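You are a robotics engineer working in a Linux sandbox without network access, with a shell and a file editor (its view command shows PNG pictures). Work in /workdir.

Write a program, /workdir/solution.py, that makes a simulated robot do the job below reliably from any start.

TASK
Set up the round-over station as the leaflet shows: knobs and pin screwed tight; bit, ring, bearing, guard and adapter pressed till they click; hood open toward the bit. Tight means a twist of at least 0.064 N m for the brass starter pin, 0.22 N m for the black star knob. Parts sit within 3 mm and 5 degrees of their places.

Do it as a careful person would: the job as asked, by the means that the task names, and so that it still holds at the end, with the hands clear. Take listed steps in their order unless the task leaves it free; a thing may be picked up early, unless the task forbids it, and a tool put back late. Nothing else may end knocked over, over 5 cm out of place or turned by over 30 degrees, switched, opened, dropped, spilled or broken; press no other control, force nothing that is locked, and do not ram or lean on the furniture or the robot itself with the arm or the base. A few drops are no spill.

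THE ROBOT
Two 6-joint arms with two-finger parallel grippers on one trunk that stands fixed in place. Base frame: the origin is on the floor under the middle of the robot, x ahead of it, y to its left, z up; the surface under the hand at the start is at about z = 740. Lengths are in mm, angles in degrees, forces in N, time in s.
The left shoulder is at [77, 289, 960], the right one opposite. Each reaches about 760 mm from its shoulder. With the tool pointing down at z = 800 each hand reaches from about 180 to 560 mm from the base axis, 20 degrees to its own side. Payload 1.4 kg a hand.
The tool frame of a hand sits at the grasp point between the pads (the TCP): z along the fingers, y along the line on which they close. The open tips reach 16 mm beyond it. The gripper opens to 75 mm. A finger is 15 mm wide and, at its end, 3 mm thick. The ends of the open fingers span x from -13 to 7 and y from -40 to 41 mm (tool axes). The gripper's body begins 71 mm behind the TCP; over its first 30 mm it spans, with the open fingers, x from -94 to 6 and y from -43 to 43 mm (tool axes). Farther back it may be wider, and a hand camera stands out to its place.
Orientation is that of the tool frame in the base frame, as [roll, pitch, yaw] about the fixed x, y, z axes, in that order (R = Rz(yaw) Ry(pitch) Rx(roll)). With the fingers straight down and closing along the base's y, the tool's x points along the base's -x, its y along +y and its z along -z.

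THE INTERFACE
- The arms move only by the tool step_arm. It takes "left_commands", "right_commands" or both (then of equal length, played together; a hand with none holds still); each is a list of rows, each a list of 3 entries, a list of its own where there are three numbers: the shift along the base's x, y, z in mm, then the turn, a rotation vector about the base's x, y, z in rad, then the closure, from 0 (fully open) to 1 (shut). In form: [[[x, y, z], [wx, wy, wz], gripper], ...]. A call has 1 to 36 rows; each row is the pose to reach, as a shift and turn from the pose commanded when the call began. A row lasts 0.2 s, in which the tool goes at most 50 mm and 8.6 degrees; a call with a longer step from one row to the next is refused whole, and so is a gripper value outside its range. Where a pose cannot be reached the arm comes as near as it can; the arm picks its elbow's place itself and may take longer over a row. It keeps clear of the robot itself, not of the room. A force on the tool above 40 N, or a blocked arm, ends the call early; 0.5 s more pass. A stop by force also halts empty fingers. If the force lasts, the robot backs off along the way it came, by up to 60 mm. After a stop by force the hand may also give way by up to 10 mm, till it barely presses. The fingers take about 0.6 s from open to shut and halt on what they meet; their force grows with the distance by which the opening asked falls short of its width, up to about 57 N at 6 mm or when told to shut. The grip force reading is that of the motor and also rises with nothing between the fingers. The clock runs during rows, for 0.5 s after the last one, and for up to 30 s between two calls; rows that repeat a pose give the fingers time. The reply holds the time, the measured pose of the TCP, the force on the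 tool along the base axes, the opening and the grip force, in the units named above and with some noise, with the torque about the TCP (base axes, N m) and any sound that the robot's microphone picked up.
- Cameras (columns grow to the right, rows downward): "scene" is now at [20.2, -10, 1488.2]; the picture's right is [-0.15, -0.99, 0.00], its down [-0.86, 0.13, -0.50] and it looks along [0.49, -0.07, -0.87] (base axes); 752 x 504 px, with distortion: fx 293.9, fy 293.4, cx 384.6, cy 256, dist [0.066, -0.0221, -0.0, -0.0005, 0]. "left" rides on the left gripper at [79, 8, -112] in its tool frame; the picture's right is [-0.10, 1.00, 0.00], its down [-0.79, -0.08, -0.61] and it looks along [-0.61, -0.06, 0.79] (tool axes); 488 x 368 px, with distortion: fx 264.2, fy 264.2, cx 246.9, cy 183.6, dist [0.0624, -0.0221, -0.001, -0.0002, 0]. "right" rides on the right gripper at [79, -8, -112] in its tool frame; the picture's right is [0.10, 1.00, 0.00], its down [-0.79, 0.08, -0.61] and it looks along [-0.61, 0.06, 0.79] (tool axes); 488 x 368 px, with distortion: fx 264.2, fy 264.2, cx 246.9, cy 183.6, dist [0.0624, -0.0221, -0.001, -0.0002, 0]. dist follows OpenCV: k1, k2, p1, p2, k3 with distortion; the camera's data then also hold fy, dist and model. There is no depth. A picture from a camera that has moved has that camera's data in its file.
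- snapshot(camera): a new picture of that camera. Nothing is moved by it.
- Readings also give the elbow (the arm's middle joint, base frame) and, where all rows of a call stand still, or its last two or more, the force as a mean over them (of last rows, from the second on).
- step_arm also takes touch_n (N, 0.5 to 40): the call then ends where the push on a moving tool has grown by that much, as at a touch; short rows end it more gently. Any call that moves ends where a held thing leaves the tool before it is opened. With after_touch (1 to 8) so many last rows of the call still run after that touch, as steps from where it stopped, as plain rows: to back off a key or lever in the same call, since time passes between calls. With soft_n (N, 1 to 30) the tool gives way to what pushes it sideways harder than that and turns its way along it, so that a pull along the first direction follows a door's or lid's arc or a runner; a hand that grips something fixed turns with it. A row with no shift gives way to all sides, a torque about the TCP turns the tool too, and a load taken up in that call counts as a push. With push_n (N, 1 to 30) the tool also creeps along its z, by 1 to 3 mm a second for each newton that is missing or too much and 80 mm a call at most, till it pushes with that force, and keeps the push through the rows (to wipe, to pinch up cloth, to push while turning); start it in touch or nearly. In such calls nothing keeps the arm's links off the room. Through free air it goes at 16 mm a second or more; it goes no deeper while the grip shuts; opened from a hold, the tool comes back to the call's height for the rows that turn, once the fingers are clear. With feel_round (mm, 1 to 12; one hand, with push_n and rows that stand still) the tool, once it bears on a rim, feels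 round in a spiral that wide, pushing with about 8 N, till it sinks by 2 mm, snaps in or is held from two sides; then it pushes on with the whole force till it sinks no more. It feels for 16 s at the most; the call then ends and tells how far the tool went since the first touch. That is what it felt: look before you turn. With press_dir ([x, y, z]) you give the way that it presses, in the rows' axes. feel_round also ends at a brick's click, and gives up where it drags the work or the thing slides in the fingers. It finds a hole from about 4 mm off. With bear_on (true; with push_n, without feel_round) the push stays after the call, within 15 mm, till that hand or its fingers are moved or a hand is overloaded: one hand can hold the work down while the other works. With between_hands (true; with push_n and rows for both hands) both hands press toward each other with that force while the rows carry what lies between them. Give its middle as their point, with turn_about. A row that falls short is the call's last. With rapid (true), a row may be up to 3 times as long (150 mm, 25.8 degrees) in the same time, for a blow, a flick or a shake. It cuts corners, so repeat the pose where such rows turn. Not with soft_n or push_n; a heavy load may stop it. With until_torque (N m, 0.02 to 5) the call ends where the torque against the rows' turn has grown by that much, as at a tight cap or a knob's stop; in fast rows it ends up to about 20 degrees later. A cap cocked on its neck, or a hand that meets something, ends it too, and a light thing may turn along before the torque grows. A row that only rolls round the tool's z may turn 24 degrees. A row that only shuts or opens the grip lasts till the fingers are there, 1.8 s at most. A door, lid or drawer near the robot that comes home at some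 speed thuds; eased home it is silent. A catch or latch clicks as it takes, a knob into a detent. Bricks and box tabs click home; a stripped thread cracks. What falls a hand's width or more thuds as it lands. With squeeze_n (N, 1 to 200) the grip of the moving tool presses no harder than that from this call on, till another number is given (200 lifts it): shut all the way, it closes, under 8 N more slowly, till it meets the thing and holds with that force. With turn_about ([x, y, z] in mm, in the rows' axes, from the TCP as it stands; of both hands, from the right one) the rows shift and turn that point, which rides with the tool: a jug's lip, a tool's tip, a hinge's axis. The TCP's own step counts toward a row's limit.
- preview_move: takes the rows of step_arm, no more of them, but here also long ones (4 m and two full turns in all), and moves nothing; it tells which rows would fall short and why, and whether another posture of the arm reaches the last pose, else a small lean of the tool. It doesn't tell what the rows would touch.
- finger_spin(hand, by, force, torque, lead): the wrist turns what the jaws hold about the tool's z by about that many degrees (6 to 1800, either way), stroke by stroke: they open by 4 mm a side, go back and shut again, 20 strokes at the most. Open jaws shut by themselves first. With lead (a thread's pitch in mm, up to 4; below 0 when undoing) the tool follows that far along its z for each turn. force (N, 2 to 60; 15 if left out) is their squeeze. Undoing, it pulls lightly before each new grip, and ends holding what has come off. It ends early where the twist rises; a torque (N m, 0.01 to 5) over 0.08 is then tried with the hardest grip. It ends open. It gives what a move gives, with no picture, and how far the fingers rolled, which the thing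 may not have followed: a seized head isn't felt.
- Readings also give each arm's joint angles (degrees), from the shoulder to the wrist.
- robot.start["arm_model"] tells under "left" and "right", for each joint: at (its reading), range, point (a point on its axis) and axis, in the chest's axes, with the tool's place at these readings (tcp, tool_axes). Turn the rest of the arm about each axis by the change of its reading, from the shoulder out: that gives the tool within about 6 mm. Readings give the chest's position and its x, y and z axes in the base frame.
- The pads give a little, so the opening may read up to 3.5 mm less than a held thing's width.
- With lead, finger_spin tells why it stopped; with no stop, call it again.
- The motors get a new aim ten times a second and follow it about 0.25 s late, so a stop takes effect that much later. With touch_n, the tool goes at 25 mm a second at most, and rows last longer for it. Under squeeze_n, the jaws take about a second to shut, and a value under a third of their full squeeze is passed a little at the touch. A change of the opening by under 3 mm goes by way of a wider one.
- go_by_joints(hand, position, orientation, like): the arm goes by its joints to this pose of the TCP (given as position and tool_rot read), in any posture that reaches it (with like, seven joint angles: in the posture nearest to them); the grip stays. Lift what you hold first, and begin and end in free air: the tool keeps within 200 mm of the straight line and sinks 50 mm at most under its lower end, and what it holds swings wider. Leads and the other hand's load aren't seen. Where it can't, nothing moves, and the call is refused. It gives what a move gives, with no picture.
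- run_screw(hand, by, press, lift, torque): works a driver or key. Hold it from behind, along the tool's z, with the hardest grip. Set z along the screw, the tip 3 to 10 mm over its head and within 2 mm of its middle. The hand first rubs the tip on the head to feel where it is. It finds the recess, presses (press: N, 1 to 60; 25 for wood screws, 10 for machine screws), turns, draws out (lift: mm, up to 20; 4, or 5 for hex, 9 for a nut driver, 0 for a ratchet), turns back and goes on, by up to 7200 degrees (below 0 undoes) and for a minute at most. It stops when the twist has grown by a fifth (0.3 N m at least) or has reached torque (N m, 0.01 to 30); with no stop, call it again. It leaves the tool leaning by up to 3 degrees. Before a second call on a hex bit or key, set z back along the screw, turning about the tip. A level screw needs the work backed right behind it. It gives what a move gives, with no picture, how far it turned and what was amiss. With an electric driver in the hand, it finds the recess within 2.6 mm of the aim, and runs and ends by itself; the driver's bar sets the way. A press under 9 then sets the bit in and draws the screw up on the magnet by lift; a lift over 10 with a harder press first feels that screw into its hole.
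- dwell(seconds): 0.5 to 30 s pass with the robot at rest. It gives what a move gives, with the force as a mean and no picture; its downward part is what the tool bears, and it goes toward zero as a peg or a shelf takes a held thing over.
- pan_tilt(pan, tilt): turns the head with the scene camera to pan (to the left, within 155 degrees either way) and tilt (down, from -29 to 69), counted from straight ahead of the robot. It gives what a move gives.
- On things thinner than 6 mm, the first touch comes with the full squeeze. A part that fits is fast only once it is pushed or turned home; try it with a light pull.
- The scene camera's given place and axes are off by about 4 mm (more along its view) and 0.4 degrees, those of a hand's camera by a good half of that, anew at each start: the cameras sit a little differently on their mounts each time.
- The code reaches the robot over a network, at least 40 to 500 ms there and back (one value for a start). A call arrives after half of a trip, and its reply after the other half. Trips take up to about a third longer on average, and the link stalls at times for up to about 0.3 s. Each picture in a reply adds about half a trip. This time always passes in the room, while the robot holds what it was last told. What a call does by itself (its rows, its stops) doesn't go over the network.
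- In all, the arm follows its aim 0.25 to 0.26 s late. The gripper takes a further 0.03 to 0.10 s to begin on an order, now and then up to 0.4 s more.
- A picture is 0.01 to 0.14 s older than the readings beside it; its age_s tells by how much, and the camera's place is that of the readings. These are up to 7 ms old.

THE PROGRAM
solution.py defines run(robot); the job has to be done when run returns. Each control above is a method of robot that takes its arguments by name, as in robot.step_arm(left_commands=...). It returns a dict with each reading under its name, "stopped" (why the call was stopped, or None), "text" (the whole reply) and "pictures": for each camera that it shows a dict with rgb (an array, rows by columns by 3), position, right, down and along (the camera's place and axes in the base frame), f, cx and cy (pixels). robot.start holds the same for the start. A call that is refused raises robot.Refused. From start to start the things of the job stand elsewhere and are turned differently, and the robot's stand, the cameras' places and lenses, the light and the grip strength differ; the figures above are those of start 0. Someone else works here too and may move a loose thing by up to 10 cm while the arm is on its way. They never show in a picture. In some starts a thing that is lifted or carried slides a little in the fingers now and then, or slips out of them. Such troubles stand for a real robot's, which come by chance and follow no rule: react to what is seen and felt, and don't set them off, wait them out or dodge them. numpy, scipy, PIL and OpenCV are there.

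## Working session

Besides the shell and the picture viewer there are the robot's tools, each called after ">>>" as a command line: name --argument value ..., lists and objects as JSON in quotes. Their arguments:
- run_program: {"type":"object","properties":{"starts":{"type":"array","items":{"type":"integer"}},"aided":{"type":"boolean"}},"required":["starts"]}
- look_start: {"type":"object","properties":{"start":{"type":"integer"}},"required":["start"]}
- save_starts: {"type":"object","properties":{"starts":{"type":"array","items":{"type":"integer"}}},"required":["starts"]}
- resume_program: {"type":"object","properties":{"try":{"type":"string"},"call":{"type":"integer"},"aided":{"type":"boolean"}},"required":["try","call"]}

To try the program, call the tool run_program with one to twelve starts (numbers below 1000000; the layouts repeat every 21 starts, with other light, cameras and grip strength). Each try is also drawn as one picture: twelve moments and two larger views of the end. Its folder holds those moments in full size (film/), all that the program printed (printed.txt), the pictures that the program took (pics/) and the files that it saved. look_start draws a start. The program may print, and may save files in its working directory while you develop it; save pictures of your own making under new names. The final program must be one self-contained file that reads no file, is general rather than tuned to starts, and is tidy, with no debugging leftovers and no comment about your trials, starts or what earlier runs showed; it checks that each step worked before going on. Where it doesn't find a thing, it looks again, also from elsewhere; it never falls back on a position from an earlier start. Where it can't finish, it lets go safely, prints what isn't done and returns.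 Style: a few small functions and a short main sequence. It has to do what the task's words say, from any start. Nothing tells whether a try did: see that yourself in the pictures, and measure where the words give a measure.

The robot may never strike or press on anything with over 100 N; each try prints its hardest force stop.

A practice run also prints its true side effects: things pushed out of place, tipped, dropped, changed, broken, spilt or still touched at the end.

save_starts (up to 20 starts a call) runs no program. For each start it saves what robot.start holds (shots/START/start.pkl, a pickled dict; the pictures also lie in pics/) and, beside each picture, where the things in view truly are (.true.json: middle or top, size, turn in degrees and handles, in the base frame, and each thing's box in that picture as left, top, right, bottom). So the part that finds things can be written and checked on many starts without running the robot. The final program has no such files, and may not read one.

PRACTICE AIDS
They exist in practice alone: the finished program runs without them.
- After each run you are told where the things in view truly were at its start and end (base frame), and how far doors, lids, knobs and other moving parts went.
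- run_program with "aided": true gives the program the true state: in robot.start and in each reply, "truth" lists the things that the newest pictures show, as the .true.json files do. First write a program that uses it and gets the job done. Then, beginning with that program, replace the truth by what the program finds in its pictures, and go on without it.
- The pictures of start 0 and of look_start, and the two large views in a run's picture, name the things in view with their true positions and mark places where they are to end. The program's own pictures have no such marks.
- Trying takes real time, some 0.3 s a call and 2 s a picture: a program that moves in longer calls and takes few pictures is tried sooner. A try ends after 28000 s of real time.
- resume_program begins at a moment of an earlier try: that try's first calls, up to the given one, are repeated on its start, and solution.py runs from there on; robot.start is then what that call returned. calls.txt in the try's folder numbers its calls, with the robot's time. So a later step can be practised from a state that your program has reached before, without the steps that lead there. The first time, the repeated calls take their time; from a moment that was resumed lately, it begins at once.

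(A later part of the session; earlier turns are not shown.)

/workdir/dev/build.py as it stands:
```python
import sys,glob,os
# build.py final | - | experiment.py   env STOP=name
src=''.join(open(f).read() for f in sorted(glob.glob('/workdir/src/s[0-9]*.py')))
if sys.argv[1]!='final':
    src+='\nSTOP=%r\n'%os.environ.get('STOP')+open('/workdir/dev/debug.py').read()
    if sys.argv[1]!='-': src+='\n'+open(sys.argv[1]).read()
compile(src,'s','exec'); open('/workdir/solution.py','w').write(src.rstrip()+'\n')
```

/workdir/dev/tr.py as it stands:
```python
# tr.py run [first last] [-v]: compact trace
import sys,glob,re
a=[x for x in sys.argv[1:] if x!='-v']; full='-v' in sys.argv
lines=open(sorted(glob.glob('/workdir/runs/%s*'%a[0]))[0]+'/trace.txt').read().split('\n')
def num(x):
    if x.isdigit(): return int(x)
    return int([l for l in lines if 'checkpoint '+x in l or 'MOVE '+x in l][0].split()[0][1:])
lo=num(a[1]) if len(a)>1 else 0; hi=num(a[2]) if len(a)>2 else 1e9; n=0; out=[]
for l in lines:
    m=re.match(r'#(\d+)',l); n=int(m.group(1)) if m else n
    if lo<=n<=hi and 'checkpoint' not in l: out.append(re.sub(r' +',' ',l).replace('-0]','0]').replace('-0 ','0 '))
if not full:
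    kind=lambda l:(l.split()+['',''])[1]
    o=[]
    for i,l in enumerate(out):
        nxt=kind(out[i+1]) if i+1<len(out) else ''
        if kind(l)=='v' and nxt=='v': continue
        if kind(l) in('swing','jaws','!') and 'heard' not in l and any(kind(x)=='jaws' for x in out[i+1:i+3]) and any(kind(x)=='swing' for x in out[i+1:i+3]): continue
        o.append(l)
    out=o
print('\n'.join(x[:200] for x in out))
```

```bash
cd /workdir; cat src/s4_motion.py src/s5_plan.py
```

```text
# ---------------------------------------------------------------- looking and moving

def tool(x, y, z, yaw=0.0, pitch=0.0):
    """A tool pose; with pitch, the wrist leans back toward the hand's camera."""
    return at(x, y, z, yaw) @ pose(turn=(0, -pitch, 0)) @ DOWN


def raised(T, height):
    return at(z=height) @ T


def between(A, B, share):
    return moved(A, step_between(A, B) * share)


@lru_cache
def hand_points(opening):
    """Points on the outside of the gripper, its camera and the wrist, in the tool frame."""
    points = []
    for side in (-1, 1):
        for solid in FINGERS[side]:
            for share in np.linspace(0, 1, 4, endpoint=False):
                front, back, inner, rear = solid.corners[:4] * (1 - share) + solid.corners[4:] * share
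                points += [p + (0, side * opening / 2, 0) for p in (back, inner, *np.linspace(front, rear, 4))]
    half = max(45, opening / 2 + 28)
    points += product(np.linspace(-94, 10, 5), np.linspace(-half, half, 5), (-71, -101))
    points += product((55, 80, 105), (-30, 0, 30), (-88, -112, -140))
    points += [(x - 44, y, z) for x, y in disc(36)[::10] for z in (-130, -170, -210)]
    return np.array(points)


@lru_cache
def thing_points(name):
    """Points all over a part, some millimetres apart."""
    faces = [face for solid in SHAPES[kind_of(name)] for face in solid.corners[ConvexHull(solid.corners).simplices]]
    points = np.vstack([corners_of(name)] + [line(face[i - 1], face[i])[:, :3] for face in faces for i in range(3)])
    points = points[np.argsort(-norm(points - centre_of(name), axis=1))]
    return points[np.unique((points / 7).round(), axis=0, return_index=True)[1]]


def eased(path, pace):
    """Rows along a path that start and end gently."""
    lengths = [max(norm(step[:3]), norm(step[3:]) / DEG * 4.5) for step in map(step_between, path, path[1:])]
    along = np.r_[0, np.cumsum(lengths)] + np.arange(len(path)) * 1e-6
    time = np.linspace(0, 1, int(1.4 * along[-1] / pace) + 3)[1:]
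    marks = np.interp(along[-1] * (time - .6 * np.sin(2 * np.pi * time) / (2 * np.pi)), along, range(len(path)))
    return [between(path[int(m)], path[min(int(m) + 1, len(path) - 1)], m % 1) for m in marks]


def strides(A, B, most):
    """Poses from A on to B, at most so many mm apart."""
    step = step_between(A, B)
    n = int(max(norm(step[:3]) / most, norm(step[3:]) / DEG / min(.4 * most, 8))) + 1
    return [moved(A, step * (i + 1) / n) for i in range(n)]


def within_reach(hand, T):
    """That pose, or the nearest one that the arm reaches: lower, or along the line from the arm's foot."""
    if joint_room(joints_for(hand, T)) > 2 * DEG:
        return T
    inward = unit(np.array([60, 300 * side_of(hand), T[2, 3]]) - T[:3, 3])
    shifts = np.array(list(product(range(-60, 160, 5), (0, 10, 25, 50, 100))))
    poses = np.tile(T, (len(shifts), 1, 1))
    poses[:, :3, 3] += shifts @ [inward, (0, 0, -1)]
    return poses[(np.minimum(joint_room(joints_for(hand, poses)), 2 * DEG) - abs(shifts) @ (1e-5, 3e-5)).argmax()]


def strain(hand, poses, obstacles, opening, lifts=(0, 45), margin=14):
    """How awkward tool poses are, with the lifts over them: infinite if out of reach or in collision."""
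    q, points = np.array([joints_for(hand, raised(poses, lift)) for lift in lifts]), hand_points(opening)
    room, gap = joint_room(q).min(0) / DEG, np.full(len(poses), -1.0)
    fine = (room > 0) & (abs(q[..., 5]).max(0) < 113 * DEG)
    gap[fine] = gaps_at(obstacles, poses[fine], points, np.clip(norm(points, axis=1) / 7 - 5, 0, margin))
    cost = 6 / (np.maximum(gap, -.5) + 1.5) + 12 / (abs(room) + 2) + .3 * abs(q[0, :, 4] - np.pi / 2)
    return np.where(gap > -.5, cost, np.inf)


class Cell:
    """The robot, with what it knows of the room."""

    def __init__(self, robot):
        self.robot, self.world, self.sounds = robot, World(), ""
        self.take(robot.start)
        self.aim, self.closure = dict(self.world.read), dict.fromkeys(HANDS, 0.0)
        for hand in HANDS:
            mount = inv(self.world.read[hand]) @ camera_pose(robot.start["pictures"][hand])
            self.world.put(hand + " camera", hand, mount, doubt(1.3, 2.6, .2, .2))

    def take(self, reply):
        self.reply, self.sounds = reply, self.sounds + (reply.get("heard") or "")
        for hand in HANDS:
            turn = Rotation.from_euler("xyz", reply[hand + "_tool_rot"], degrees=True).as_rotvec()
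            joints = np.delete(reply[hand + "_joint angles"], 2) * DEG
            self.world.note_arm(hand, pose(reply[hand + "_position"], turn), joints)
            self.world.opening[hand] = reply[hand + "_opening"]

    def held(self, hand):
        return [name for name in self.world.things if self.world.parent[name] == hand]

    def force(self, hand):
        return np.array(self.reply.get(hand + "_mean force", self.reply[hand + "_wrist_force"]))

    def latched(self):
        """A catch snaps as it takes, and pops as it comes undone."""
        return self.sounds.rfind("snap") > self.sounds.rfind("pop")

    def snapshot(self, camera):
        data = self.robot.snapshot(camera=camera)["pictures"][camera]
        if camera == "scene":
            self.world.put("scene camera", None, camera_pose(data), doubt(3, 6, .4, .4))
        self.picture = Picture(data, camera)
        return self.picture

    def look(self, hand, name=None, base="plate"):
        """Fit the plate, a base and a part to a new picture; returns how well each shows."""
        picture, world, shares = self.snapshot(hand), self.world, {}
        if not self.held(hand) and world.opening[hand] > 30:
            fit(world, picture, [hand])
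        apart = world.family(name) if name else []
        for fixed in ("plate", "holder"):
            if fixed in ("plate", world.root(base), name and world.root(name)):
                changes = [partial(world.loosen, hand + " slack", k * SLACK) for k in (3, 6)]
                names = [other for other in world.family(fixed) if other not in apart]
                shares[fixed] = best_fit(world, picture, names, .62, changes)
        if name:
            shares[name] = best_fit(world, picture, apart, .72 if self.held(hand) else .62, second_thoughts(world, name))
        return shares

    def send(self, hand, poses, hold=1, **options):
        """Run the hand through these commanded poses. Returns why it stopped early, if it did."""
        poses = [T for pair in zip([self.aim[hand], *poses], poses) for T in strides(*pair, 45)] + [poses[-1]] * hold
        for first in range(0, len(poses), 36):
            part = poses[first:first + 36]
            steps = [step_between(self.aim[hand], T) for T in part]
            rows = [[step[:3].tolist(), step[3:].tolist(), self.closure[hand]] for step in steps]
            self.take(self.robot.step_arm(**{hand + "_commands": rows}, **options))
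            stop = self.reply["stopped"] or ("out of reach" if "out of reach" in self.reply["text"] else None)
            self.aim[hand] = self.world.read[hand] if stop or "push_n" in options else part[-1]
            for name in self.held(hand):
                if self.world.opening[hand] < 4 or "left the tool" in (stop or ""):
                    self.world.attach(name, None, NUDGED)
                    raise Lost(f"the {name} slipped out of the fingers")
            if stop and (self.reply["stopped"] or distance(self.aim[hand], poses[-1]) > 12):
                return stop
        return None

    def shift(self, hand, step, pace=6, hold=1, **options):
        """Move by a step from the commanded pose, at so many mm a row."""
        step = np.pad(np.array(step, float), (0, 6 - len(step)))
        return self.send(hand, strides(self.aim[hand], moved(self.aim[hand], step), pace), hold, **options)

    def jaws(self, hand, opening, sink=0):
        """Open or shut the fingers. If they meet something as they open, they don't stay braced against it."""
        self.closure[hand] = float(np.clip(1 - opening / 75, 0, 1))
        self.send(hand, [raised(self.aim[hand], -sink)], 2)
        if self.world.opening[hand] < min(opening, 75) - 1:
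            self.closure[hand] = min(1, 1 - (self.world.opening[hand] - .5) / 75)

    def reading_for(self, hand, T):
        """What the hand's pose reads when it truly is at T."""
        q = joints_for(hand, within_reach(hand, T))
        return moved(T, -self.world.arm_error(hand, error_basis(hand, q)))

    def route(self, hand, goal, height):
        """Commanded poses: up to that height, across by the joints, and down to the goal."""
        ends = [self.aim[hand], self.reading_for(hand, goal)]
        tops = [within_reach(hand, raised(T, max(0, height - T[2, 3]))) for T in ends]
        a, b = (joints_for(hand, T) for T in tops)
        across = []
        for share in np.linspace(0, 1, int(abs(b - a).max() / (2 * DEG)) + 2):
            T = chain(hand, a + (b - a) * share)[0]
            across.append(within_reach(hand, raised(T, max(0, between(*tops, share)[2, 3] - T[2, 3]))))
        return [ends[0], *strides(ends[0], tops[0], 15)], across, [tops[1], *strides(tops[1], ends[1], 15)]

    def travel(self, hand, goal, pace=26):
        """Go to a pose through free air, as low as the things on the way allow."""
        world, held = self.world, self.held(hand)
        if distance(self.aim[hand], world.read[hand]) > 6:
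            self.aim[hand] = world.read[hand]
        points = np.vstack([hand_points(round(max(world.opening[hand], 75 * (1 - self.closure[hand]))))[::2]]
                           + [carry(inv(world.pose(hand)) @ world.pose(name), thing_points(name)) for name in held])
        obstacles, error, routes = world.scene([hand, *held]), world.pose(hand) @ inv(world.read[hand]), []
        for height in np.arange(min(goal[2, 3], self.aim[hand][2, 3]), 1030, 14):
            legs = self.route(hand, goal, height)
            path = np.concatenate(legs)
            gaps = gaps_at(obstacles, error @ path, points)
            ends = [np.maximum(0, norm(path[:, :2, 3] - T[:2, 3], axis=1) - 10) / 3 for T in (path[0], path[-1])]
            routes.append(((gaps - np.minimum(16, np.minimum(gaps[0] + ends[0], gaps[-1] + ends[1]) - 3)).min(), legs))
            if routes[-1][0] > 0:
                break
        stop = self.send(hand, [T for leg in max(routes, key=lambda route: route[0])[1] for T in eased(leg, pace)], 4)
        if stop:
            raise Trouble(f"the {hand} hand stopped on its way: {stop}")

    def park(self, hand):
        aside = tool(250, 440 * side_of(hand), 1000)
        if norm(self.miss(hand, aside)[:3]) > 30:
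            self.travel(hand, aside)

    def miss(self, name, goal):
        return step_between(self.world.pose(name), goal)

    def nudge(self, hand, name, step, pace=4, **options):
        """Move the hand so that its tool, or the part in it, makes a step."""
        now, grip = self.world.pose(name), self.world.pose(hand)
        return self.shift(hand, step_between(grip, moved(now, step) @ inv(now) @ grip), pace, 2, **options)
# ---------------------------------------------------------------- the leaflet's steps, and how to grip for them

# A part rests on a base. It meets its guide `entry` higher, coming from `aside` along x with a `lean` about y,
# and ends `short` of its rest until it is screwed or pressed home.
Place = namedtuple("Place", "base rest entry aside lean short", defaults=(0, 0, 0, 0))
SEATS = {
    "bit": Place("plate", at(0, 0, -33.8), 22.4, short=3),
    "ring": Place("plate", at(0, 0, -6.4), 6.4, short=4),
    "bearing": Place("bit", at(0, 0, 40.3), 9.1, short=3),
    "pin": Place("plate", at(-50, -65), 9, short=6),
    "fence": Place("plate", at(68), 15.5),
    "left knob": Place("plate", at(68, 100, 5.7), 9.8, short=6),
    "right knob": Place("plate", at(68, -100, 5.7), 9.8, short=6),
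    "hood": Place("fence", at(-11.9), 5.7, aside=14, lean=2.3 * DEG),
    "adapter": Place("hood", at(0, 0, 35), 19, short=3),
    "right featherboard": Place("fence", at(-49.4, -92, 49.9), 9, aside=-4, lean=.8 * DEG),
    "left featherboard": Place("fence", at(-49.4, 92, 49.9), 9, aside=-4, lean=.8 * DEG),
    "guard": Place("fence", at(-49.4, 0, 49.9), 9, short=3),
}
PRESSED = ("bit", "bearing", "adapter", "guard")  # in the grip; the ring is pressed with the fingertips
THREADS = {"pin": (.16, 1.0), "knob": (.4, 1.5)}  # the twist to reach (N m), and degrees a row for the last stroke


class Grip:
    """Where the fingers take a part, in its frame: their width, how low their tips go, how far they overlap it.

    A spare grip only serves to bring a fallen part into a better pose.
    """

    def __init__(self, width, low, pad, yaws=(0,), x=0, ys=(0,), spare=False):
        self.width, self.low, self.pad, self.yaws, self.x, self.ys, self.spare = width, low, pad, yaws, x, ys, spare
        self.wide, self.loose = round(min(75, width + 16)), round(width + 8)

    def tool_on_part(self, yaw, pitch, y, pad):
        T = tool(self.x, y, self.low, yaw, pitch) @ at(-.5 + .36 * pad, 0, -16 + .93 * pad)
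        lowest = carry(T, np.array([(6.5, 0, 16), (-5, 0, 16), (-13, 0, 8)]))[:, 2].min()
        return raised(T, max(self.low - lowest, .9 * pad))


ALL_ROUND, ALONG, ACROSS = degrees(-180, 168, 12), degrees(0, 180, 180), degrees(90, 270, 180)
GRIPS = {
    "bit": [Grip(32.4, 27.5, 4), Grip(12.7, 10, 6, spare=True)],
    "ring": [Grip(55.4, 2.5, 2)],
    "bearing": [Grip(19, 1.3, 4)],
    "pin": [Grip(13.6, 13, 8), Grip(13.6, 2, 4, spare=True)],
    "knob": [Grip(34, 39, 9), Grip(17.4, 18, 8, spare=True)],
    "adapter": [Grip(34.4, 28, 9), Grip(39.2, 4, 8, spare=True)],
    "hood": [Grip(31.6, 38, 8, degrees(-180, 165, 15)), Grip(58.8, 16, 8, ALONG, spare=True),
             Grip(56, 27, 7, ACROSS, spare=True)],
    "fence": [Grip(18, 29, 11, ACROSS, -49.4, (0, -15, 15, -30, 30))],
    "featherboard": [Grip(22.2, 13, 8, ALONG), Grip(16.2, 13, 8, ACROSS)],
    "guard": [Grip(50, 4, 7, ALONG), Grip(17.1, 6, 6, ACROSS), Grip(50, 1, 6, ALONG, spare=True)],
}
Move = namedtuple("Move", "name hand grip hold opening start place end final", defaults=(None, None, False))


@lru_cache
def holds_of(kind, grip):
    """The tool poses on a part in which the hand keeps off the rest of it, and how insecure each is."""
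    pitches = degrees(-180, 170, 10) if grip.spare else degrees(-130, 130, 5)
    options = list(product(grip.yaws, pitches, grip.ys, {grip.pad, min(grip.pad, 4)}))
    holds = np.array([grip.tool_on_part(*option) for option in options])
    costs = np.array([abs(y) / 30 + (grip.pad - pad) + 8 * grip.spare for _, _, y, pad in options])
    free = gaps_at([(at(), SHAPES[kind])], holds, hand_points(grip.loose)) > 0
    return holds[free], costs[free]


def spins_of(kind, T, tight):
    """The turns about its own axis that are worth trying for a part at a pose."""
    if kind not in ROUND:
        return np.zeros(1)
    if abs(T[2, 2]) > .85:
        return ALL_ROUND
    return np.arctan2(T[2, 1], T[2, 0]) + np.add.outer(ALONG, degrees(-24 * tight, 24 * tight, 12)).ravel()


def rate(world, name, T, shunned, seat=False, tight=False):
    """For each hand, grip and hold: the cost of having the part at a pose, and the best turn for it there.

    In a tight spot the hand does without its margins, and the fingers open less.
    """
    kind, obstacles, costs = kind_of(name), world.scene([*world.family(name), *HANDS]), []
    spins = spins_of(kind, T, tight)
    for hand, grip in product(HANDS, GRIPS[kind]):
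        holds, insecure = holds_of(kind, grip)
        tools = np.array([T @ at(yaw=spin) for spin in spins]) @ holds[:, None]
        pitch, roll = np.arcsin(np.clip(-tools[..., 2, 0], -1, 1)) / DEG, abs(tools[..., 2, 1])
        cost = insecure[:, None] / 2 + abs(pitch - 8) / 24 + np.maximum(abs(pitch) - 35, 0) / 5 + 4 * roll + 14 * tight
        cost += sum(4 * (norm((tools - other) * (1, 1, 1, .004), axis=(-2, -1)) < .35) for other in shunned)
        fine = (tools[..., 2, 2] < -.45) & (roll < .45 + .2 * tight) & ~(seat & (grip.spare | (pitch < -43)))
        if tilt_of(T) > 80 * DEG:
            fine[fine] = gaps_at([(T, SHAPES[kind])], raised(tools[fine], 20), hand_points(grip.loose)) > 0
        cost[~fine] = np.inf
        if fine.any():
            opening = grip.loose if seat or tight else grip.wide
            cost[fine] += strain(hand, tools[fine], obstacles, opening, margin=0 if tight else 14)
        costs.append(cost)
    costs = np.vstack(costs)
    short_strokes = 25 / np.maximum(np.isfinite(costs).sum(1) - 3, .1) * (seat and kind in THREADS)
    return costs.min(1) + short_strokes, spins[costs.argmin(1)]


def has_room(world, name, place, margin):
    points = carry(world.pose(place.base) @ place.rest, thing_points(name))
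    return clearance(world.scene(["table", *world.family(name), *HANDS]), points).min() > margin


def homes(world, name):
    """The free places on the holder and the station that are made for such a part."""
    places = [Place("holder", rest, 14) for other, rest in ON_HOLDER.items() if kind_of(other) == kind_of(name)]
    places += [seat for other, seat in SEATS.items() if kind_of(other) == kind_of(name)]
    twins = [other for other in SEATS if other != name and kind_of(other) == kind_of(name)]
    gap = lambda place, twin: norm(world.pose(twin)[:2, 3] - (world.pose(place.base) @ place.rest)[:2, 3])
    return [place for place in places if all(gap(place, twin) > 30 for twin in twins)]


def table_spots(world, name):
    """Free spots on the table in front of the robot, the nearest to its middle first."""
    spots = sorted(product((270, 310), range(-300, 301, 25)), key=lambda spot: abs(spot[1]))
    others = world.scene(["table", *world.family(name), *HANDS])
    return [spot for spot in spots if clearance(others, carry(at(*spot, TABLE + 15), circle(0, 0, 30, 0)[:, :3])).min() > 20]


def stopovers(world, name):
    """Places where a part can be set down to be gripped anew."""
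    kind, T = kind_of(name), world.pose(name)
    if name == "fence":
        x, y = T[:2, 3]
        places = [Place("table", at(a, b, 0, yaw_of(T) - turn))
                  for a, b, turn in product(np.arange(370, x + 40, 30), (y + 10, y + 40, y + 70), degrees(0, 30, 15))]
        return [place for place in places if has_room(world, name, place, 12)]
    places = [place for place in homes(world, name) if place is not SEATS[name] or kind in THREADS]
    spots = table_spots(world, name)
    for spot, stance in product(spots[:1] + sorted(spots, key=lambda spot: norm(spot - T[:2, 3]))[:1], stances(kind)):
        yaws = degrees(0, 0 if kind in ROUND and abs(stance[2, 2]) > .99 else 330, 30)
        places += [Place("table", at(*spot, 0, yaw) @ stance) for yaw in yaws]
    return places


def righted(world, move, spot):
    """The cost of setting a part down as upright as the move's hold allows, and that move. The part will tip over."""
    name, table = move.name, world.pose("table")
    ends = [tool(0, 0, 0, *pair) for pair in product(degrees(-90, 90, 30), degrees(-60, 60, 12))] @ inv(move.hold)
    ends[:, :3, 3] = (*spot, 0) - ends[:, :3, :3] @ centre_of(name)
    ends[:, 2, 3] = -(corners_of(name) @ ends[:, 2, :3].T).min(0)
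    costs = strain(move.hand, table @ ends @ move.hold, world.scene([name, *HANDS]), move.grip.wide)
    costs += np.arccos(np.clip(ends[:, 2, 2], -1, 1)) / (3 * DEG)
    place = Place("table", ends[costs.argmin()])
    return costs.min() if has_room(world, name, place, 10) else np.inf, move._replace(place=place, end=place.rest)


def next_move(world, name, shunned):
    """The move into the part's seat or, if no grip serves for that, to the best stopover on the way.

    It keeps away from the shunned tool poses if it can.
    """
    kind, parent, places = kind_of(name), world.parent[name] or "table", [SEATS[name]]
    rated = lambda place, *how: rate(world, name, raised(world.pose(place.base) @ place.rest, place.short), shunned, *how)
    start = Place(parent, inv(world.pose(parent)) @ world.pose(name), 14)
    takes, take_spins = map(np.array, zip(rated(start), rated(start, False, True)))
    holds = [(hand, grip, T) for hand, grip in product(HANDS, GRIPS[kind]) for T in holds_of(kind, grip)[0]]
    moves = [Move(name, hand, grip, at(yaw=take_spins[tight, h]) @ T, grip.loose if tight else grip.wide, start)
             for h, ((hand, grip, T), tight) in enumerate(zip(holds, takes.argmin(0)))]
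    takes, take_spins = takes.min(0), np.choose(takes.argmin(0), take_spins)
    ratings = [rated(places[0], True)]
    if (takes + ratings[0][0]).min() > 15:
        places += stopovers(world, name)
        ratings += [rated(place) for place in places[1:]]
    sets, set_spins = map(np.array, zip(*ratings))
    onward = np.r_[0, np.full(len(places) - 1, np.inf)]
    risks = [8 + place.entry / 4 + 10 * (tilt_of(place.rest) > DEG) for place in places[1:]]
    for _ in range(3):
        onward[1:] = (sets[1:] + (sets + onward[:, None]).min(0)).min(1) + risks
    total = takes + sets + onward[:, None]
    p, h = np.unravel_index(total.argmin(), total.shape)
    if np.isfinite(total[p, h]):
        return moves[h]._replace(place=places[p], end=places[p].rest @ at(yaw=set_spins[p, h] - take_spins[h]), final=p == 0)
    last_resorts = [(takes[h], *righted(world, moves[h], spot))
                    for spot in table_spots(world, name)[:1] for h in np.flatnonzero(np.isfinite(takes))]
    take, cost, move = min(last_resorts, key=lambda resort: resort[0] + resort[1], default=(0, np.inf, None))
    if np.isinf(cost):
        raise Trouble(f"no grip brings the {name} to its place")
    return move
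```

```bash
cd /workdir/dev; cat debug.py; STOP=pin python3 build.py -
```

```text
# ======== development harness
import pickle, time, zlib, base64, traceback, sys
np.set_printoptions(precision=1, suppress=True, linewidth=200)
LOG = []; NCALL = [0]; OUT = open('trace.txt', 'w'); TRIALS = []
def ps(T): return '(%.1f %.1f %.1f y%.1f t%.1f)' % (*T[:3, 3], yaw_of(T) / DEG, tilt_of(T) / DEG)
def ms(m): return '[%.1f %.1f %.1f|%.1f %.1f %.1f]' % (*m[:3], *m[3:] / DEG)
def fs(f): return '[%.0f %.0f %.0f]' % tuple(f)
def say(*a): _print('#%d' % NCALL[0], *a, file=OUT, flush=True)
_print = print
def print(*a, **k): _print(*a, **k); say('PRINT', *a)
class Recorder:
    def __init__(s, robot): s.robot = robot; s.start = robot.start; s.Refused = robot.Refused
    def __getattr__(s, name):
        def call(**kw):
            r = getattr(s.robot, name)(**kw); NCALL[0] += 1
            keep = dict(r); keep['pictures'] = {c: dict(p, rgb=cv2.imencode('.jpg', p['rgb'], [1, 97, cv2.IMWRITE_JPEG_SAMPLING_FACTOR, 0x111111])[1]) for c, p in (r.get('pictures') or {}).items()}
            LOG.append(dict(n=NCALL[0], call=name, kw=kw, reply=keep))
            odd = [l for l in r['text'].split('\n') if l.split(':')[0] not in r and 'joints allow' not in l] if name != 'snapshot' else []
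            odd += [k[:12] + ' ' + str(r[k])[-100 if 'reach' in k else 0:][:100 if 'reach' in k else 70] for k in r if (k in ('heard', 'stopped') or 'out of reach' in k) and r[k]]
            if odd: say('    !', ' / '.join(odd)[:260])
            return r
        return call
def truth_of(word):
    return ' '.join('<%d %d %d y%d t%d>' % (*t['centre'], (t['yaw'] + 270) % 360 - 180, t['tilt']) for t in (LOG[-1]['reply'].get('truth') or []) if word in t['name'].split()[-1])
def world_now(w):
    s = w.saved(); s['P'] = s['P'].astype(np.float32); return s
def _after(owner, name, then, first=None):
    f = getattr(owner, name) if owner else globals()[name]
    def g(*a, **k):
        if first: first(*a, **k)
        r = f(*a, **k); then(r, *a, **k); return r
    setattr(owner, name, g) if owner else globals().__setitem__(name, g)
def _looked(shares, cell, hand, name=None, base=None):
    wanted = [name] if name else []
    w = cell.world; LOG[-1].update(world=world_now(w), shares=shares)
    say('  look', 'plate %.2f' % shares.get('plate', np.nan) + (' holder %.2f' % shares['holder'] if 'holder' in shares else ''), *['%s %.2f %s %s' % (n, shares.get(n, np.nan), ps(w.pose(n)), truth_of(kind_of(n))) for n in wanted])
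_after(Cell, 'look', _looked)
def _snapped(pic, cell, camera): LOG[-1].update(before=world_now(cell.world)); LOG[-1]['world'] = LOG[-1]['before']
_after(Cell, 'snapshot', _snapped)
def _nudged(r, cell, hand, name, *a, **k):
    goal = sys._getframe(2).f_locals.get('goal'); say('    v', ms(-cell.miss(name, goal())) if goal else '', fs(cell.force(hand)))
_after(Cell, 'nudge', _nudged)
def _jaws(r, cell, hand, opening, *a):
    if sys._getframe(2).f_code.co_name != 'screw' or opening == 0: say('  jaws', '%.1f' % cell.world.opening[hand], fs(cell.force(hand)))
_after(Cell, 'jaws', _jaws)
def _sent(r, cell, hand, *a, **k):
    if 'until_torque' in k or 'push_n' in k: say('    swing' if 'until_torque' in k else '  push', k.get('until_torque') or k.get('push_n'), ps(cell.world.pose(hand) @ DOWN), fs(cell.force(hand)), '<%.2f %.2f %.2f>' % tuple(cell.reply[hand + '_wrist_torque']))
_after(Cell, 'send', _sent)
_after(None, 'evidence', lambda r, world, picture, name: TRIALS.append((r[0] * (2 - 1 / (r[1] + .001)) * r[2], r[1], r[2], world.pose(name))))
def _searched(r, world, picture, name, *a, **k):
    LOG[-1].update(world=world_now(world)); best = []
    for t in sorted(TRIALS, key=lambda t: -t[0]):
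        if all(norm(step_between(t[3], b[3]) * [1, 1, 1, 20, 20, 20]) > 10 for b in best): best.append(t)
    TRIALS.clear(); say('search', name, r, ps(world.pose(name)), truth_of(kind_of(name)), ' '.join('%d/%.2f/%.2f/%d,%d,y%d,t%d' % (a, s, l, *T[:2, 3], yaw_of(T) / DEG, tilt_of(T) / DEG) for a, s, l, T in best[:3]))
_after(None, 'search', _searched)
def _moving(cell, m):
    w = cell.world; say('MOVE', m.name, m.hand, ps(w.pose(m.name) @ m.hold @ DOWN), '>', m.place.base, m.final, ps(end_of(w, m) @ m.hold @ DOWN))
_after(None, 'carry_out', lambda *a: 0, _moving)
_after(None, 'takes_thread', lambda r, cell, move: say('  thread', r, fs(cell.force(move.hand)), '%.1f' % cell.world.pose(move.hand)[2, 3]))
_after(None, 'wall_shading', lambda r, w, p, T: r and say('  wall', ps(T), '%.2f' % r))
for _n in ('insert', 'press', 'screw', 'let_go', 'leave', 'locate', 'withdraw', 'put_down'):
    _after(None, _n, lambda *a, **k: 0, lambda *a, _n=_n, **k: say(' ', _n))
_mount = mount
def mount(cell, name):
    if STOP == name: raise SystemError('stop')
    say('== checkpoint', name); return _mount(cell, name)
_run = run
def run(robot):
    t = time.process_time()
    try: _run(Recorder(robot)); say('END cpu %.0f' % (time.process_time() - t))
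    except Exception: e = traceback.format_exc(); say('FAILED', e.strip().split('\n')[-1] if 'Trouble' in e[-150:] else e[-1200:]); _print(e[-100:])
    finally: pickle.dump(LOG, open('log.pkl', 'wb'))
```

>>> run_program --starts '[203,319,330]' --aided true

```text
start 203: the program ran to its end; ended at 215 s after 115 calls; force stops 0; side effects: none; picture: runs/030_start203/film.png
truly, at the start (base frame, mm): aluminium fence middle [491.0, -344.0, 769.0], turned -2.0 degrees; grey dust hood middle [392.0, -221.0, 767.0], turned -122.0 degrees; yellow featherboard middle [628.0, 291.0, 786.0], turned -90.0 degrees; yellow featherboard middle [628.0, 209.0, 786.0], turned -90.0 degrees; yellow round-over bit middle [438.0, 298.0, 769.0], turned -90.0 degrees; red insert ring middle [556.0, 290.0, 769.0], turned -90.0 degrees; guide bearing middle [438.0, 202.0, 767.0], turned -90.0 degrees; brass starter pin middle [438.0, 250.0, 769.0], turned -90.0 degrees; orange bit guard middle [558.0, 210.0, 777.0], turned -90.0 degrees; blue hose adapter middle [502.0, -243.0, 762.0], turned -80.0 degrees; black star knob middle [492.0, 290.0, 786.0], turned -90.0 degrees; black star knob middle [492.0, 210.0, 786.0], turned -90.0 degrees; red slat middle [513.0, 440.0, 760.0], turned 0.0 degrees; cream slat middle [513.0, 473.0, 760.0], turned 0.0 degrees; brown slat middle [513.0, 407.0, 760.0], turned 0.0 degrees; brown slat middle [513.0, 506.0, 760.0], turned 0.0 degrees
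truly, at the end (base frame, mm): aluminium fence middle [491.0, -344.0, 769.0], turned -2.0 degrees; grey dust hood middle [392.0, -221.0, 767.0], turned -122.0 degrees; yellow featherboard middle [628.0, 291.0, 786.0], turned -90.0 degrees; yellow featherboard middle [628.0, 209.0, 786.0], turned -90.0 degrees; yellow round-over bit middle [440.0, -30.0, 771.0], turned -114.0 degrees; red insert ring middle [440.0, -30.0, 776.0], turned -126.0 degrees; guide bearing middle [440.0, -30.0, 791.0], turned -92.0 degrees; orange bit guard middle [564.0, 238.0, 775.0], turned -51.0 degrees; blue hose adapter middle [502.0, -243.0, 762.0], turned -80.0 degrees; black star knob middle [492.0, 210.0, 786.0], turned -90.0 degrees; drilled bit holder middle [534.0, 250.0, 763.0], turned -90.0 degrees; leaflet middle [777.0, -33.0, 873.0], turned -88.0 degrees; brown slat middle [513.0, 407.0, 760.0], turned 0.0 degrees
Trouble: the fingers met something beside the ring.
== name: raise SystemError('stop')
                     ^^^^^^^^^^^^^^^^^^^^^^^^^
SystemError: stop

start 319: the program ran to its end; ended at 219 s after 113 calls; force stops 0; side effects: none; picture: runs/030_start319/film.png
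truly, at the start (base frame, mm): aluminium fence middle [522.0, -370.0, 769.0], turned 0.0 degrees; grey dust hood middle [327.0, -206.0, 767.0], turned -77.0 degrees; yellow featherboard middle [626.0, 277.0, 786.0], turned -87.0 degrees; yellow featherboard middle [630.0, 195.0, 786.0], turned -87.0 degrees; yellow round-over bit middle [437.0, 276.0, 769.0], turned -87.0 degrees; red insert ring middle [555.0, 273.0, 769.0], turned -87.0 degrees; guide bearing middle [441.0, 180.0, 767.0], turned -87.0 degrees; brass starter pin middle [439.0, 228.0, 769.0], turned -87.0 degrees; orange bit guard middle [560.0, 193.0, 777.0], turned -87.0 degrees; blue hose adapter middle [527.0, -276.0, 762.0], turned -72.0 degrees; black star knob middle [491.0, 270.0, 786.0], turned -87.0 degrees; black star knob middle [495.0, 190.0, 786.0], turned -87.0 degrees; red slat middle [513.0, 440.0, 760.0], turned 0.0 degrees; brown slat middle [513.0, 407.0, 760.0], turned 0.0 degrees; cream slat middle [513.0, 473.0, 760.0], turned 0.0 degrees; brown slat middle [513.0, 506.0, 760.0], turned 0.0 degrees
truly, at the end (base frame, mm): aluminium fence middle [522.0, -370.0, 769.0], turned 0.0 degrees; grey dust hood middle [327.0, -206.0, 767.0], turned -77.0 degrees; yellow round-over bit middle [440.0, -30.0, 771.0], turned -114.0 degrees; red insert ring middle [440.0, -30.0, 776.0], turned -114.0 degrees; guide bearing middle [440.0, -30.0, 791.0], turned -141.0 degrees; blue hose adapter middle [527.0, -276.0, 762.0], turned -72.0 degrees; black star knob middle [491.0, 270.0, 786.0], turned -87.0 degrees; leaflet middle [720.0, -92.0, 873.0], turned -91.0 degrees; drilled bit holder middle [535.0, 232.0, 763.0], turned -87.0 degrees; brown slat middle [513.0, 407.0, 760.0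], turned 0.0 degrees
== name: raise SystemError('stop')
                     ^^^^^^^^^^^^^^^^^^^^^^^^^
SystemError: stop

start 330: the program ran to its end; ended at 221 s after 106 calls; force stops 0; side effects: none; picture: runs/030_start330/film.png
truly, at the start (base frame, mm): aluminium fence middle [526.0, -481.0, 769.0], turned 1.0 degrees; grey dust hood middle [312.0, -231.0, 767.0], turned -93.0 degrees; yellow featherboard middle [596.0, 186.0, 786.0], turned -85.0 degrees; yellow featherboard middle [603.0, 104.0, 786.0], turned -85.0 degrees; yellow round-over bit middle [407.0, 177.0, 769.0], turned -85.0 degrees; red insert ring middle [525.0, 179.0, 769.0], turned -85.0 degrees; guide bearing middle [414.0, 81.0, 767.0], turned -85.0 degrees; brass starter pin middle [411.0, 129.0, 769.0], turned -85.0 degrees; orange bit guard middle [533.0, 99.0, 777.0], turned -85.0 degrees; blue hose adapter middle [562.0, -346.0, 762.0], turned -58.0 degrees; black star knob middle [461.0, 174.0, 786.0], turned -85.0 degrees; black star knob middle [468.0, 94.0, 786.0], turned -85.0 degrees; brown slat middle [513.0, 406.0, 760.0], turned 0.0 degrees; cream slat middle [513.0, 373.0, 760.0], turned 0.0 degrees; red slat middle [513.0, 439.0, 760.0], turned 0.0 degrees; red slat middle [513.0, 340.0, 760.0], turned 0.0 degrees
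truly, at the end (base frame, mm): aluminium fence middle [526.0, -481.0, 769.0], turned 1.0 degrees; grey dust hood middle [312.0, -231.0, 767.0], turned -93.0 degrees; yellow featherboard middle [596.0, 186.0, 786.0], turned -85.0 degrees; yellow featherboard middle [603.0, 104.0, 786.0], turned -85.0 degrees; yellow round-over bit middle [440.0, -130.0, 771.0], turned -113.0 degrees; red insert ring middle [440.0, -130.0, 776.0], turned -126.0 degrees; guide bearing middle [440.0, -130.0, 791.0], turned -91.0 degrees; brass starter pin middle [411.0, 129.0, 769.0], turned -85.0 degrees; orange bit guard middle [533.0, 99.0, 777.0], turned -85.0 degrees; blue hose adapter middle [562.0, -346.0, 762.0], turned -58.0 degrees; black star knob middle [461.0, 174.0, 786.0], turned -85.0 degrees; black star knob middle [468.0, 94.0, 786.0], turned -85.0 degrees; drilled bit holder middle [506.0, 137.0, 763.0], turned -85.0 degrees; leaflet middle [772.0, -108.0, 873.0], turned -93.0 degrees; red slat middle [513.0, 439.0, 760.0], turned 0.0 degrees; cream slat middle [513.0, 472.0, 760.0], turned 0.0 degrees
== name: raise SystemError('stop')
                     ^^^^^^^^^^^^^^^^^^^^^^^^^
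SystemError: stop
```

```bash
cd /workdir/dev; python3 tr.py 030_start203 0 80 | head -120
```

```text
#3 search plate True (442.4 -32.7 779.8 y-0.1 t0.0) 204/0.97/0.73/445,-26,y0,t0
#3 search leaflet True (691.8 -34.0 740.0 y1.6 t0.0) 73/0.91/0.52/691,-34,y1,t0 71/0.90/0.52/681,-44,y2,t0 25/0.68/0.41/711,107,y-1,t0
#3 search other leaflet True (744.3 521.1 740.0 y0.6 t0.0) 71/0.92/0.49/744,521,y0,t0 55/0.82/0.49/751,529,y0,t0 50/0.79/0.50/726,522,y0,t0
#3 search holder True (539.5 244.5 740.0 y-0.3 t0.0) 191/0.91/0.62/539,244,y0,t0 -9/0.46/0.31/522,258,y-34,t0 -15/0.43/0.32/513,231,y-37,t0
#3 search fence True (484.2 -333.0 740.0 y87.2 t0.0) <491 -344 769 y88 t0> 88/0.91/0.37/493,-334,y86,t0 16/0.58/0.36/481,-342,y87,t0 12/0.55/0.37/426,-331,y86,t0
#3 search adapter True (496.1 -248.3 740.0 y0.0 t0.0) <502 -243 762 y10 t0> 17/0.91/0.50/496,-248,y0,t0
#3 search hood True (384.8 -225.1 740.0 y57.6 t0.0) <392 -221 767 y-32 t0> 40/0.93/0.69/384,-225,y57,t0 36/0.87/0.71/385,-224,y147,t0 34/0.87/0.68/384,-226,y-122,t0
#3 MOVE bit left (436.4 295.0 788.6 y-12.7 t15.0) > plate True (434.5 -35.0 790.6 y-36.8 t15.0)
#5 look plate 0.88 holder 0.79 bit 0.60 (438.3 294.1 744.1 y-0.5 t0.1) <438 298 769 y0 t0>
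#7 v [-0.8 -0.1 20.4|0.3 0.5 -0.5] [1 0 0]
#8 look plate 0.83 holder 0.65 bit 0.71 (438.6 293.2 744.1 y-2.6 t3.5) <438 298 769 y0 t0>
#10 v [-0.2 -0.6 0.3|-0.3 0.3 0.5] [-2 0 0]
#11 jaws 30.7 [-1 0 2]
#13 look plate 0.70 bit 0.87 (438.4 295.7 780.0 y-3.5 t1.6) <438 297 804 y0 t2>
#13 insert
#16 look plate 0.85 bit 0.89 (437.1 -34.0 796.7 y-25.1 t0.8) <440 -28 823 y-22 t1>
#17 v [-0.0 1.7 32.1|0.7 0.2 -0.1] [0 0 0]
#18 look plate 0.83 bit 0.78 (435.9 -33.2 778.1 y-24.7 t0.8) <439 -27 804 y-22 t1>
#22 v [-0.7 2.8 20.9|0.5 0.2 0.2] [1 0 7]
#23 look plate 0.84 bit 0.86 (433.9 -32.0 766.8 y-24.5 t1.0) <438 -26 793 y-22 t1>
#27 v [-0.7 1.7 30.1|0.5 0.2 0.4] [2 -1 -1]
#28 look plate 0.66 bit 0.76 (433.4 -32.3 775.2 y-24.4 t1.3) <438 -27 800 y-22 t1>
#40 v [-0.3 -0.8 3.4|-0.2 -0.2 -0.4] [-1 1 0]
#41 look plate 0.73 bit 0.74 (435.7 -36.0 749.5 y-25.0 t1.0) <440 -30 776 y-23 t1>
#41 press
#42 ! heard snap
#42 push 8 (433.4 -31.8 788.3 y-35.6 t18.7) [-1 1 7] <0.21 -0.06 0.05>
#42 let_go
#43 jaws 37.1 [-2 2 9]
#43 leave
#45 look plate 0.81 bit 0.89 (435.2 -34.8 747.4 y-25.0 t1.0) <440 -30 771 y-24 t0>
#45 MOVE ring left (551.5 287.2 785.9 y-0.6 t20.0) > plate True (430.7 -31.8 793.0 y-37.0 t20.0)
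#47 look plate nan holder 0.56 ring 0.70 (552.9 288.9 766.1 y-0.4 t0.0) <556 290 769 y0 t0> <438 202 767 y0 t0>
#50 v [0.9 0.7 22.9|0.0 -0.5 -0.1] [0 0 2]
#51 look plate nan holder 0.59 ring 0.75 (552.6 289.0 766.1 y-0.4 t0.0) <556 290 769 y0 t0> <438 202 767 y0 t0>
#52 v [1.9 -0.9 11.5|-0.3 -0.3 -0.3] [-5 1 12]
#52 PRINT Trouble: the fingers met something beside the ring.
#52 withdraw
#53 jaws 75.0 [0 1 4]
#54 MOVE ring left (548.0 291.1 785.8 y-24.4 t20.0) > plate True (429.3 -30.8 793.0 y-60.8 t20.1)
#56 look plate 0.97 holder 0.54 ring 0.73 (550.7 291.8 765.7 y-0.5 t1.0) <554 293 769 y0 t0> <438 202 767 y0 t0>
#58 v [-0.3 0.1 21.6|0.2 0.1 -0.2] [0 0 1]
#59 look plate 0.78 holder 0.63 ring 0.67 (550.4 291.8 765.7 y-0.4 t0.9) <554 293 769 y0 t0> <438 202 767 y0 t0>
#63 v [-0.2 0.3 -0.6|-0.2 0.1 -0.2] [-1 0 0]
#64 jaws 54.8 [-1 0 1]
#66 look plate 0.83 ring 0.80 (550.8 290.5 802.2 y-0.4 t0.6) <555 293 804 y0 t0> <438 202 767 y0 t0>
#66 insert
#69 look plate 0.83 ring 0.80 (429.9 -37.8 814.9 y-37.2 t0.2) <438 -32 819 y-37 t0> <438 202 767 y0 t0>
#70 v [-1.8 -0.5 16.0|-0.3 -0.2 -0.1] [0 0 1]
#71 look plate 0.74 ring 0.67 (429.1 -37.1 789.0 y-37.2 t0.5) <437 -31 794 y-37 t0> <438 202 767 y0 t0>
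#74 v [-0.8 0.6 5.7|0.1 0.3 0.2] [-1 1 7]
#75 look plate 0.80 ring 0.68 (431.5 -33.8 778.8 y-36.7 t0.3) <439 -28 784 y-37 t1> <438 202 767 y0 t0>
#75 let_go
#77 jaws 64.7 [-2 0 3]
#79 jaws 42.6 [0 0 -1]
#80 look plate 0.69 ring 0.67 (431.0 -32.4 778.5 y-35.6 t4.8) <439 -28 783 y-37 t0> <438 202 767 y0 t0>
```

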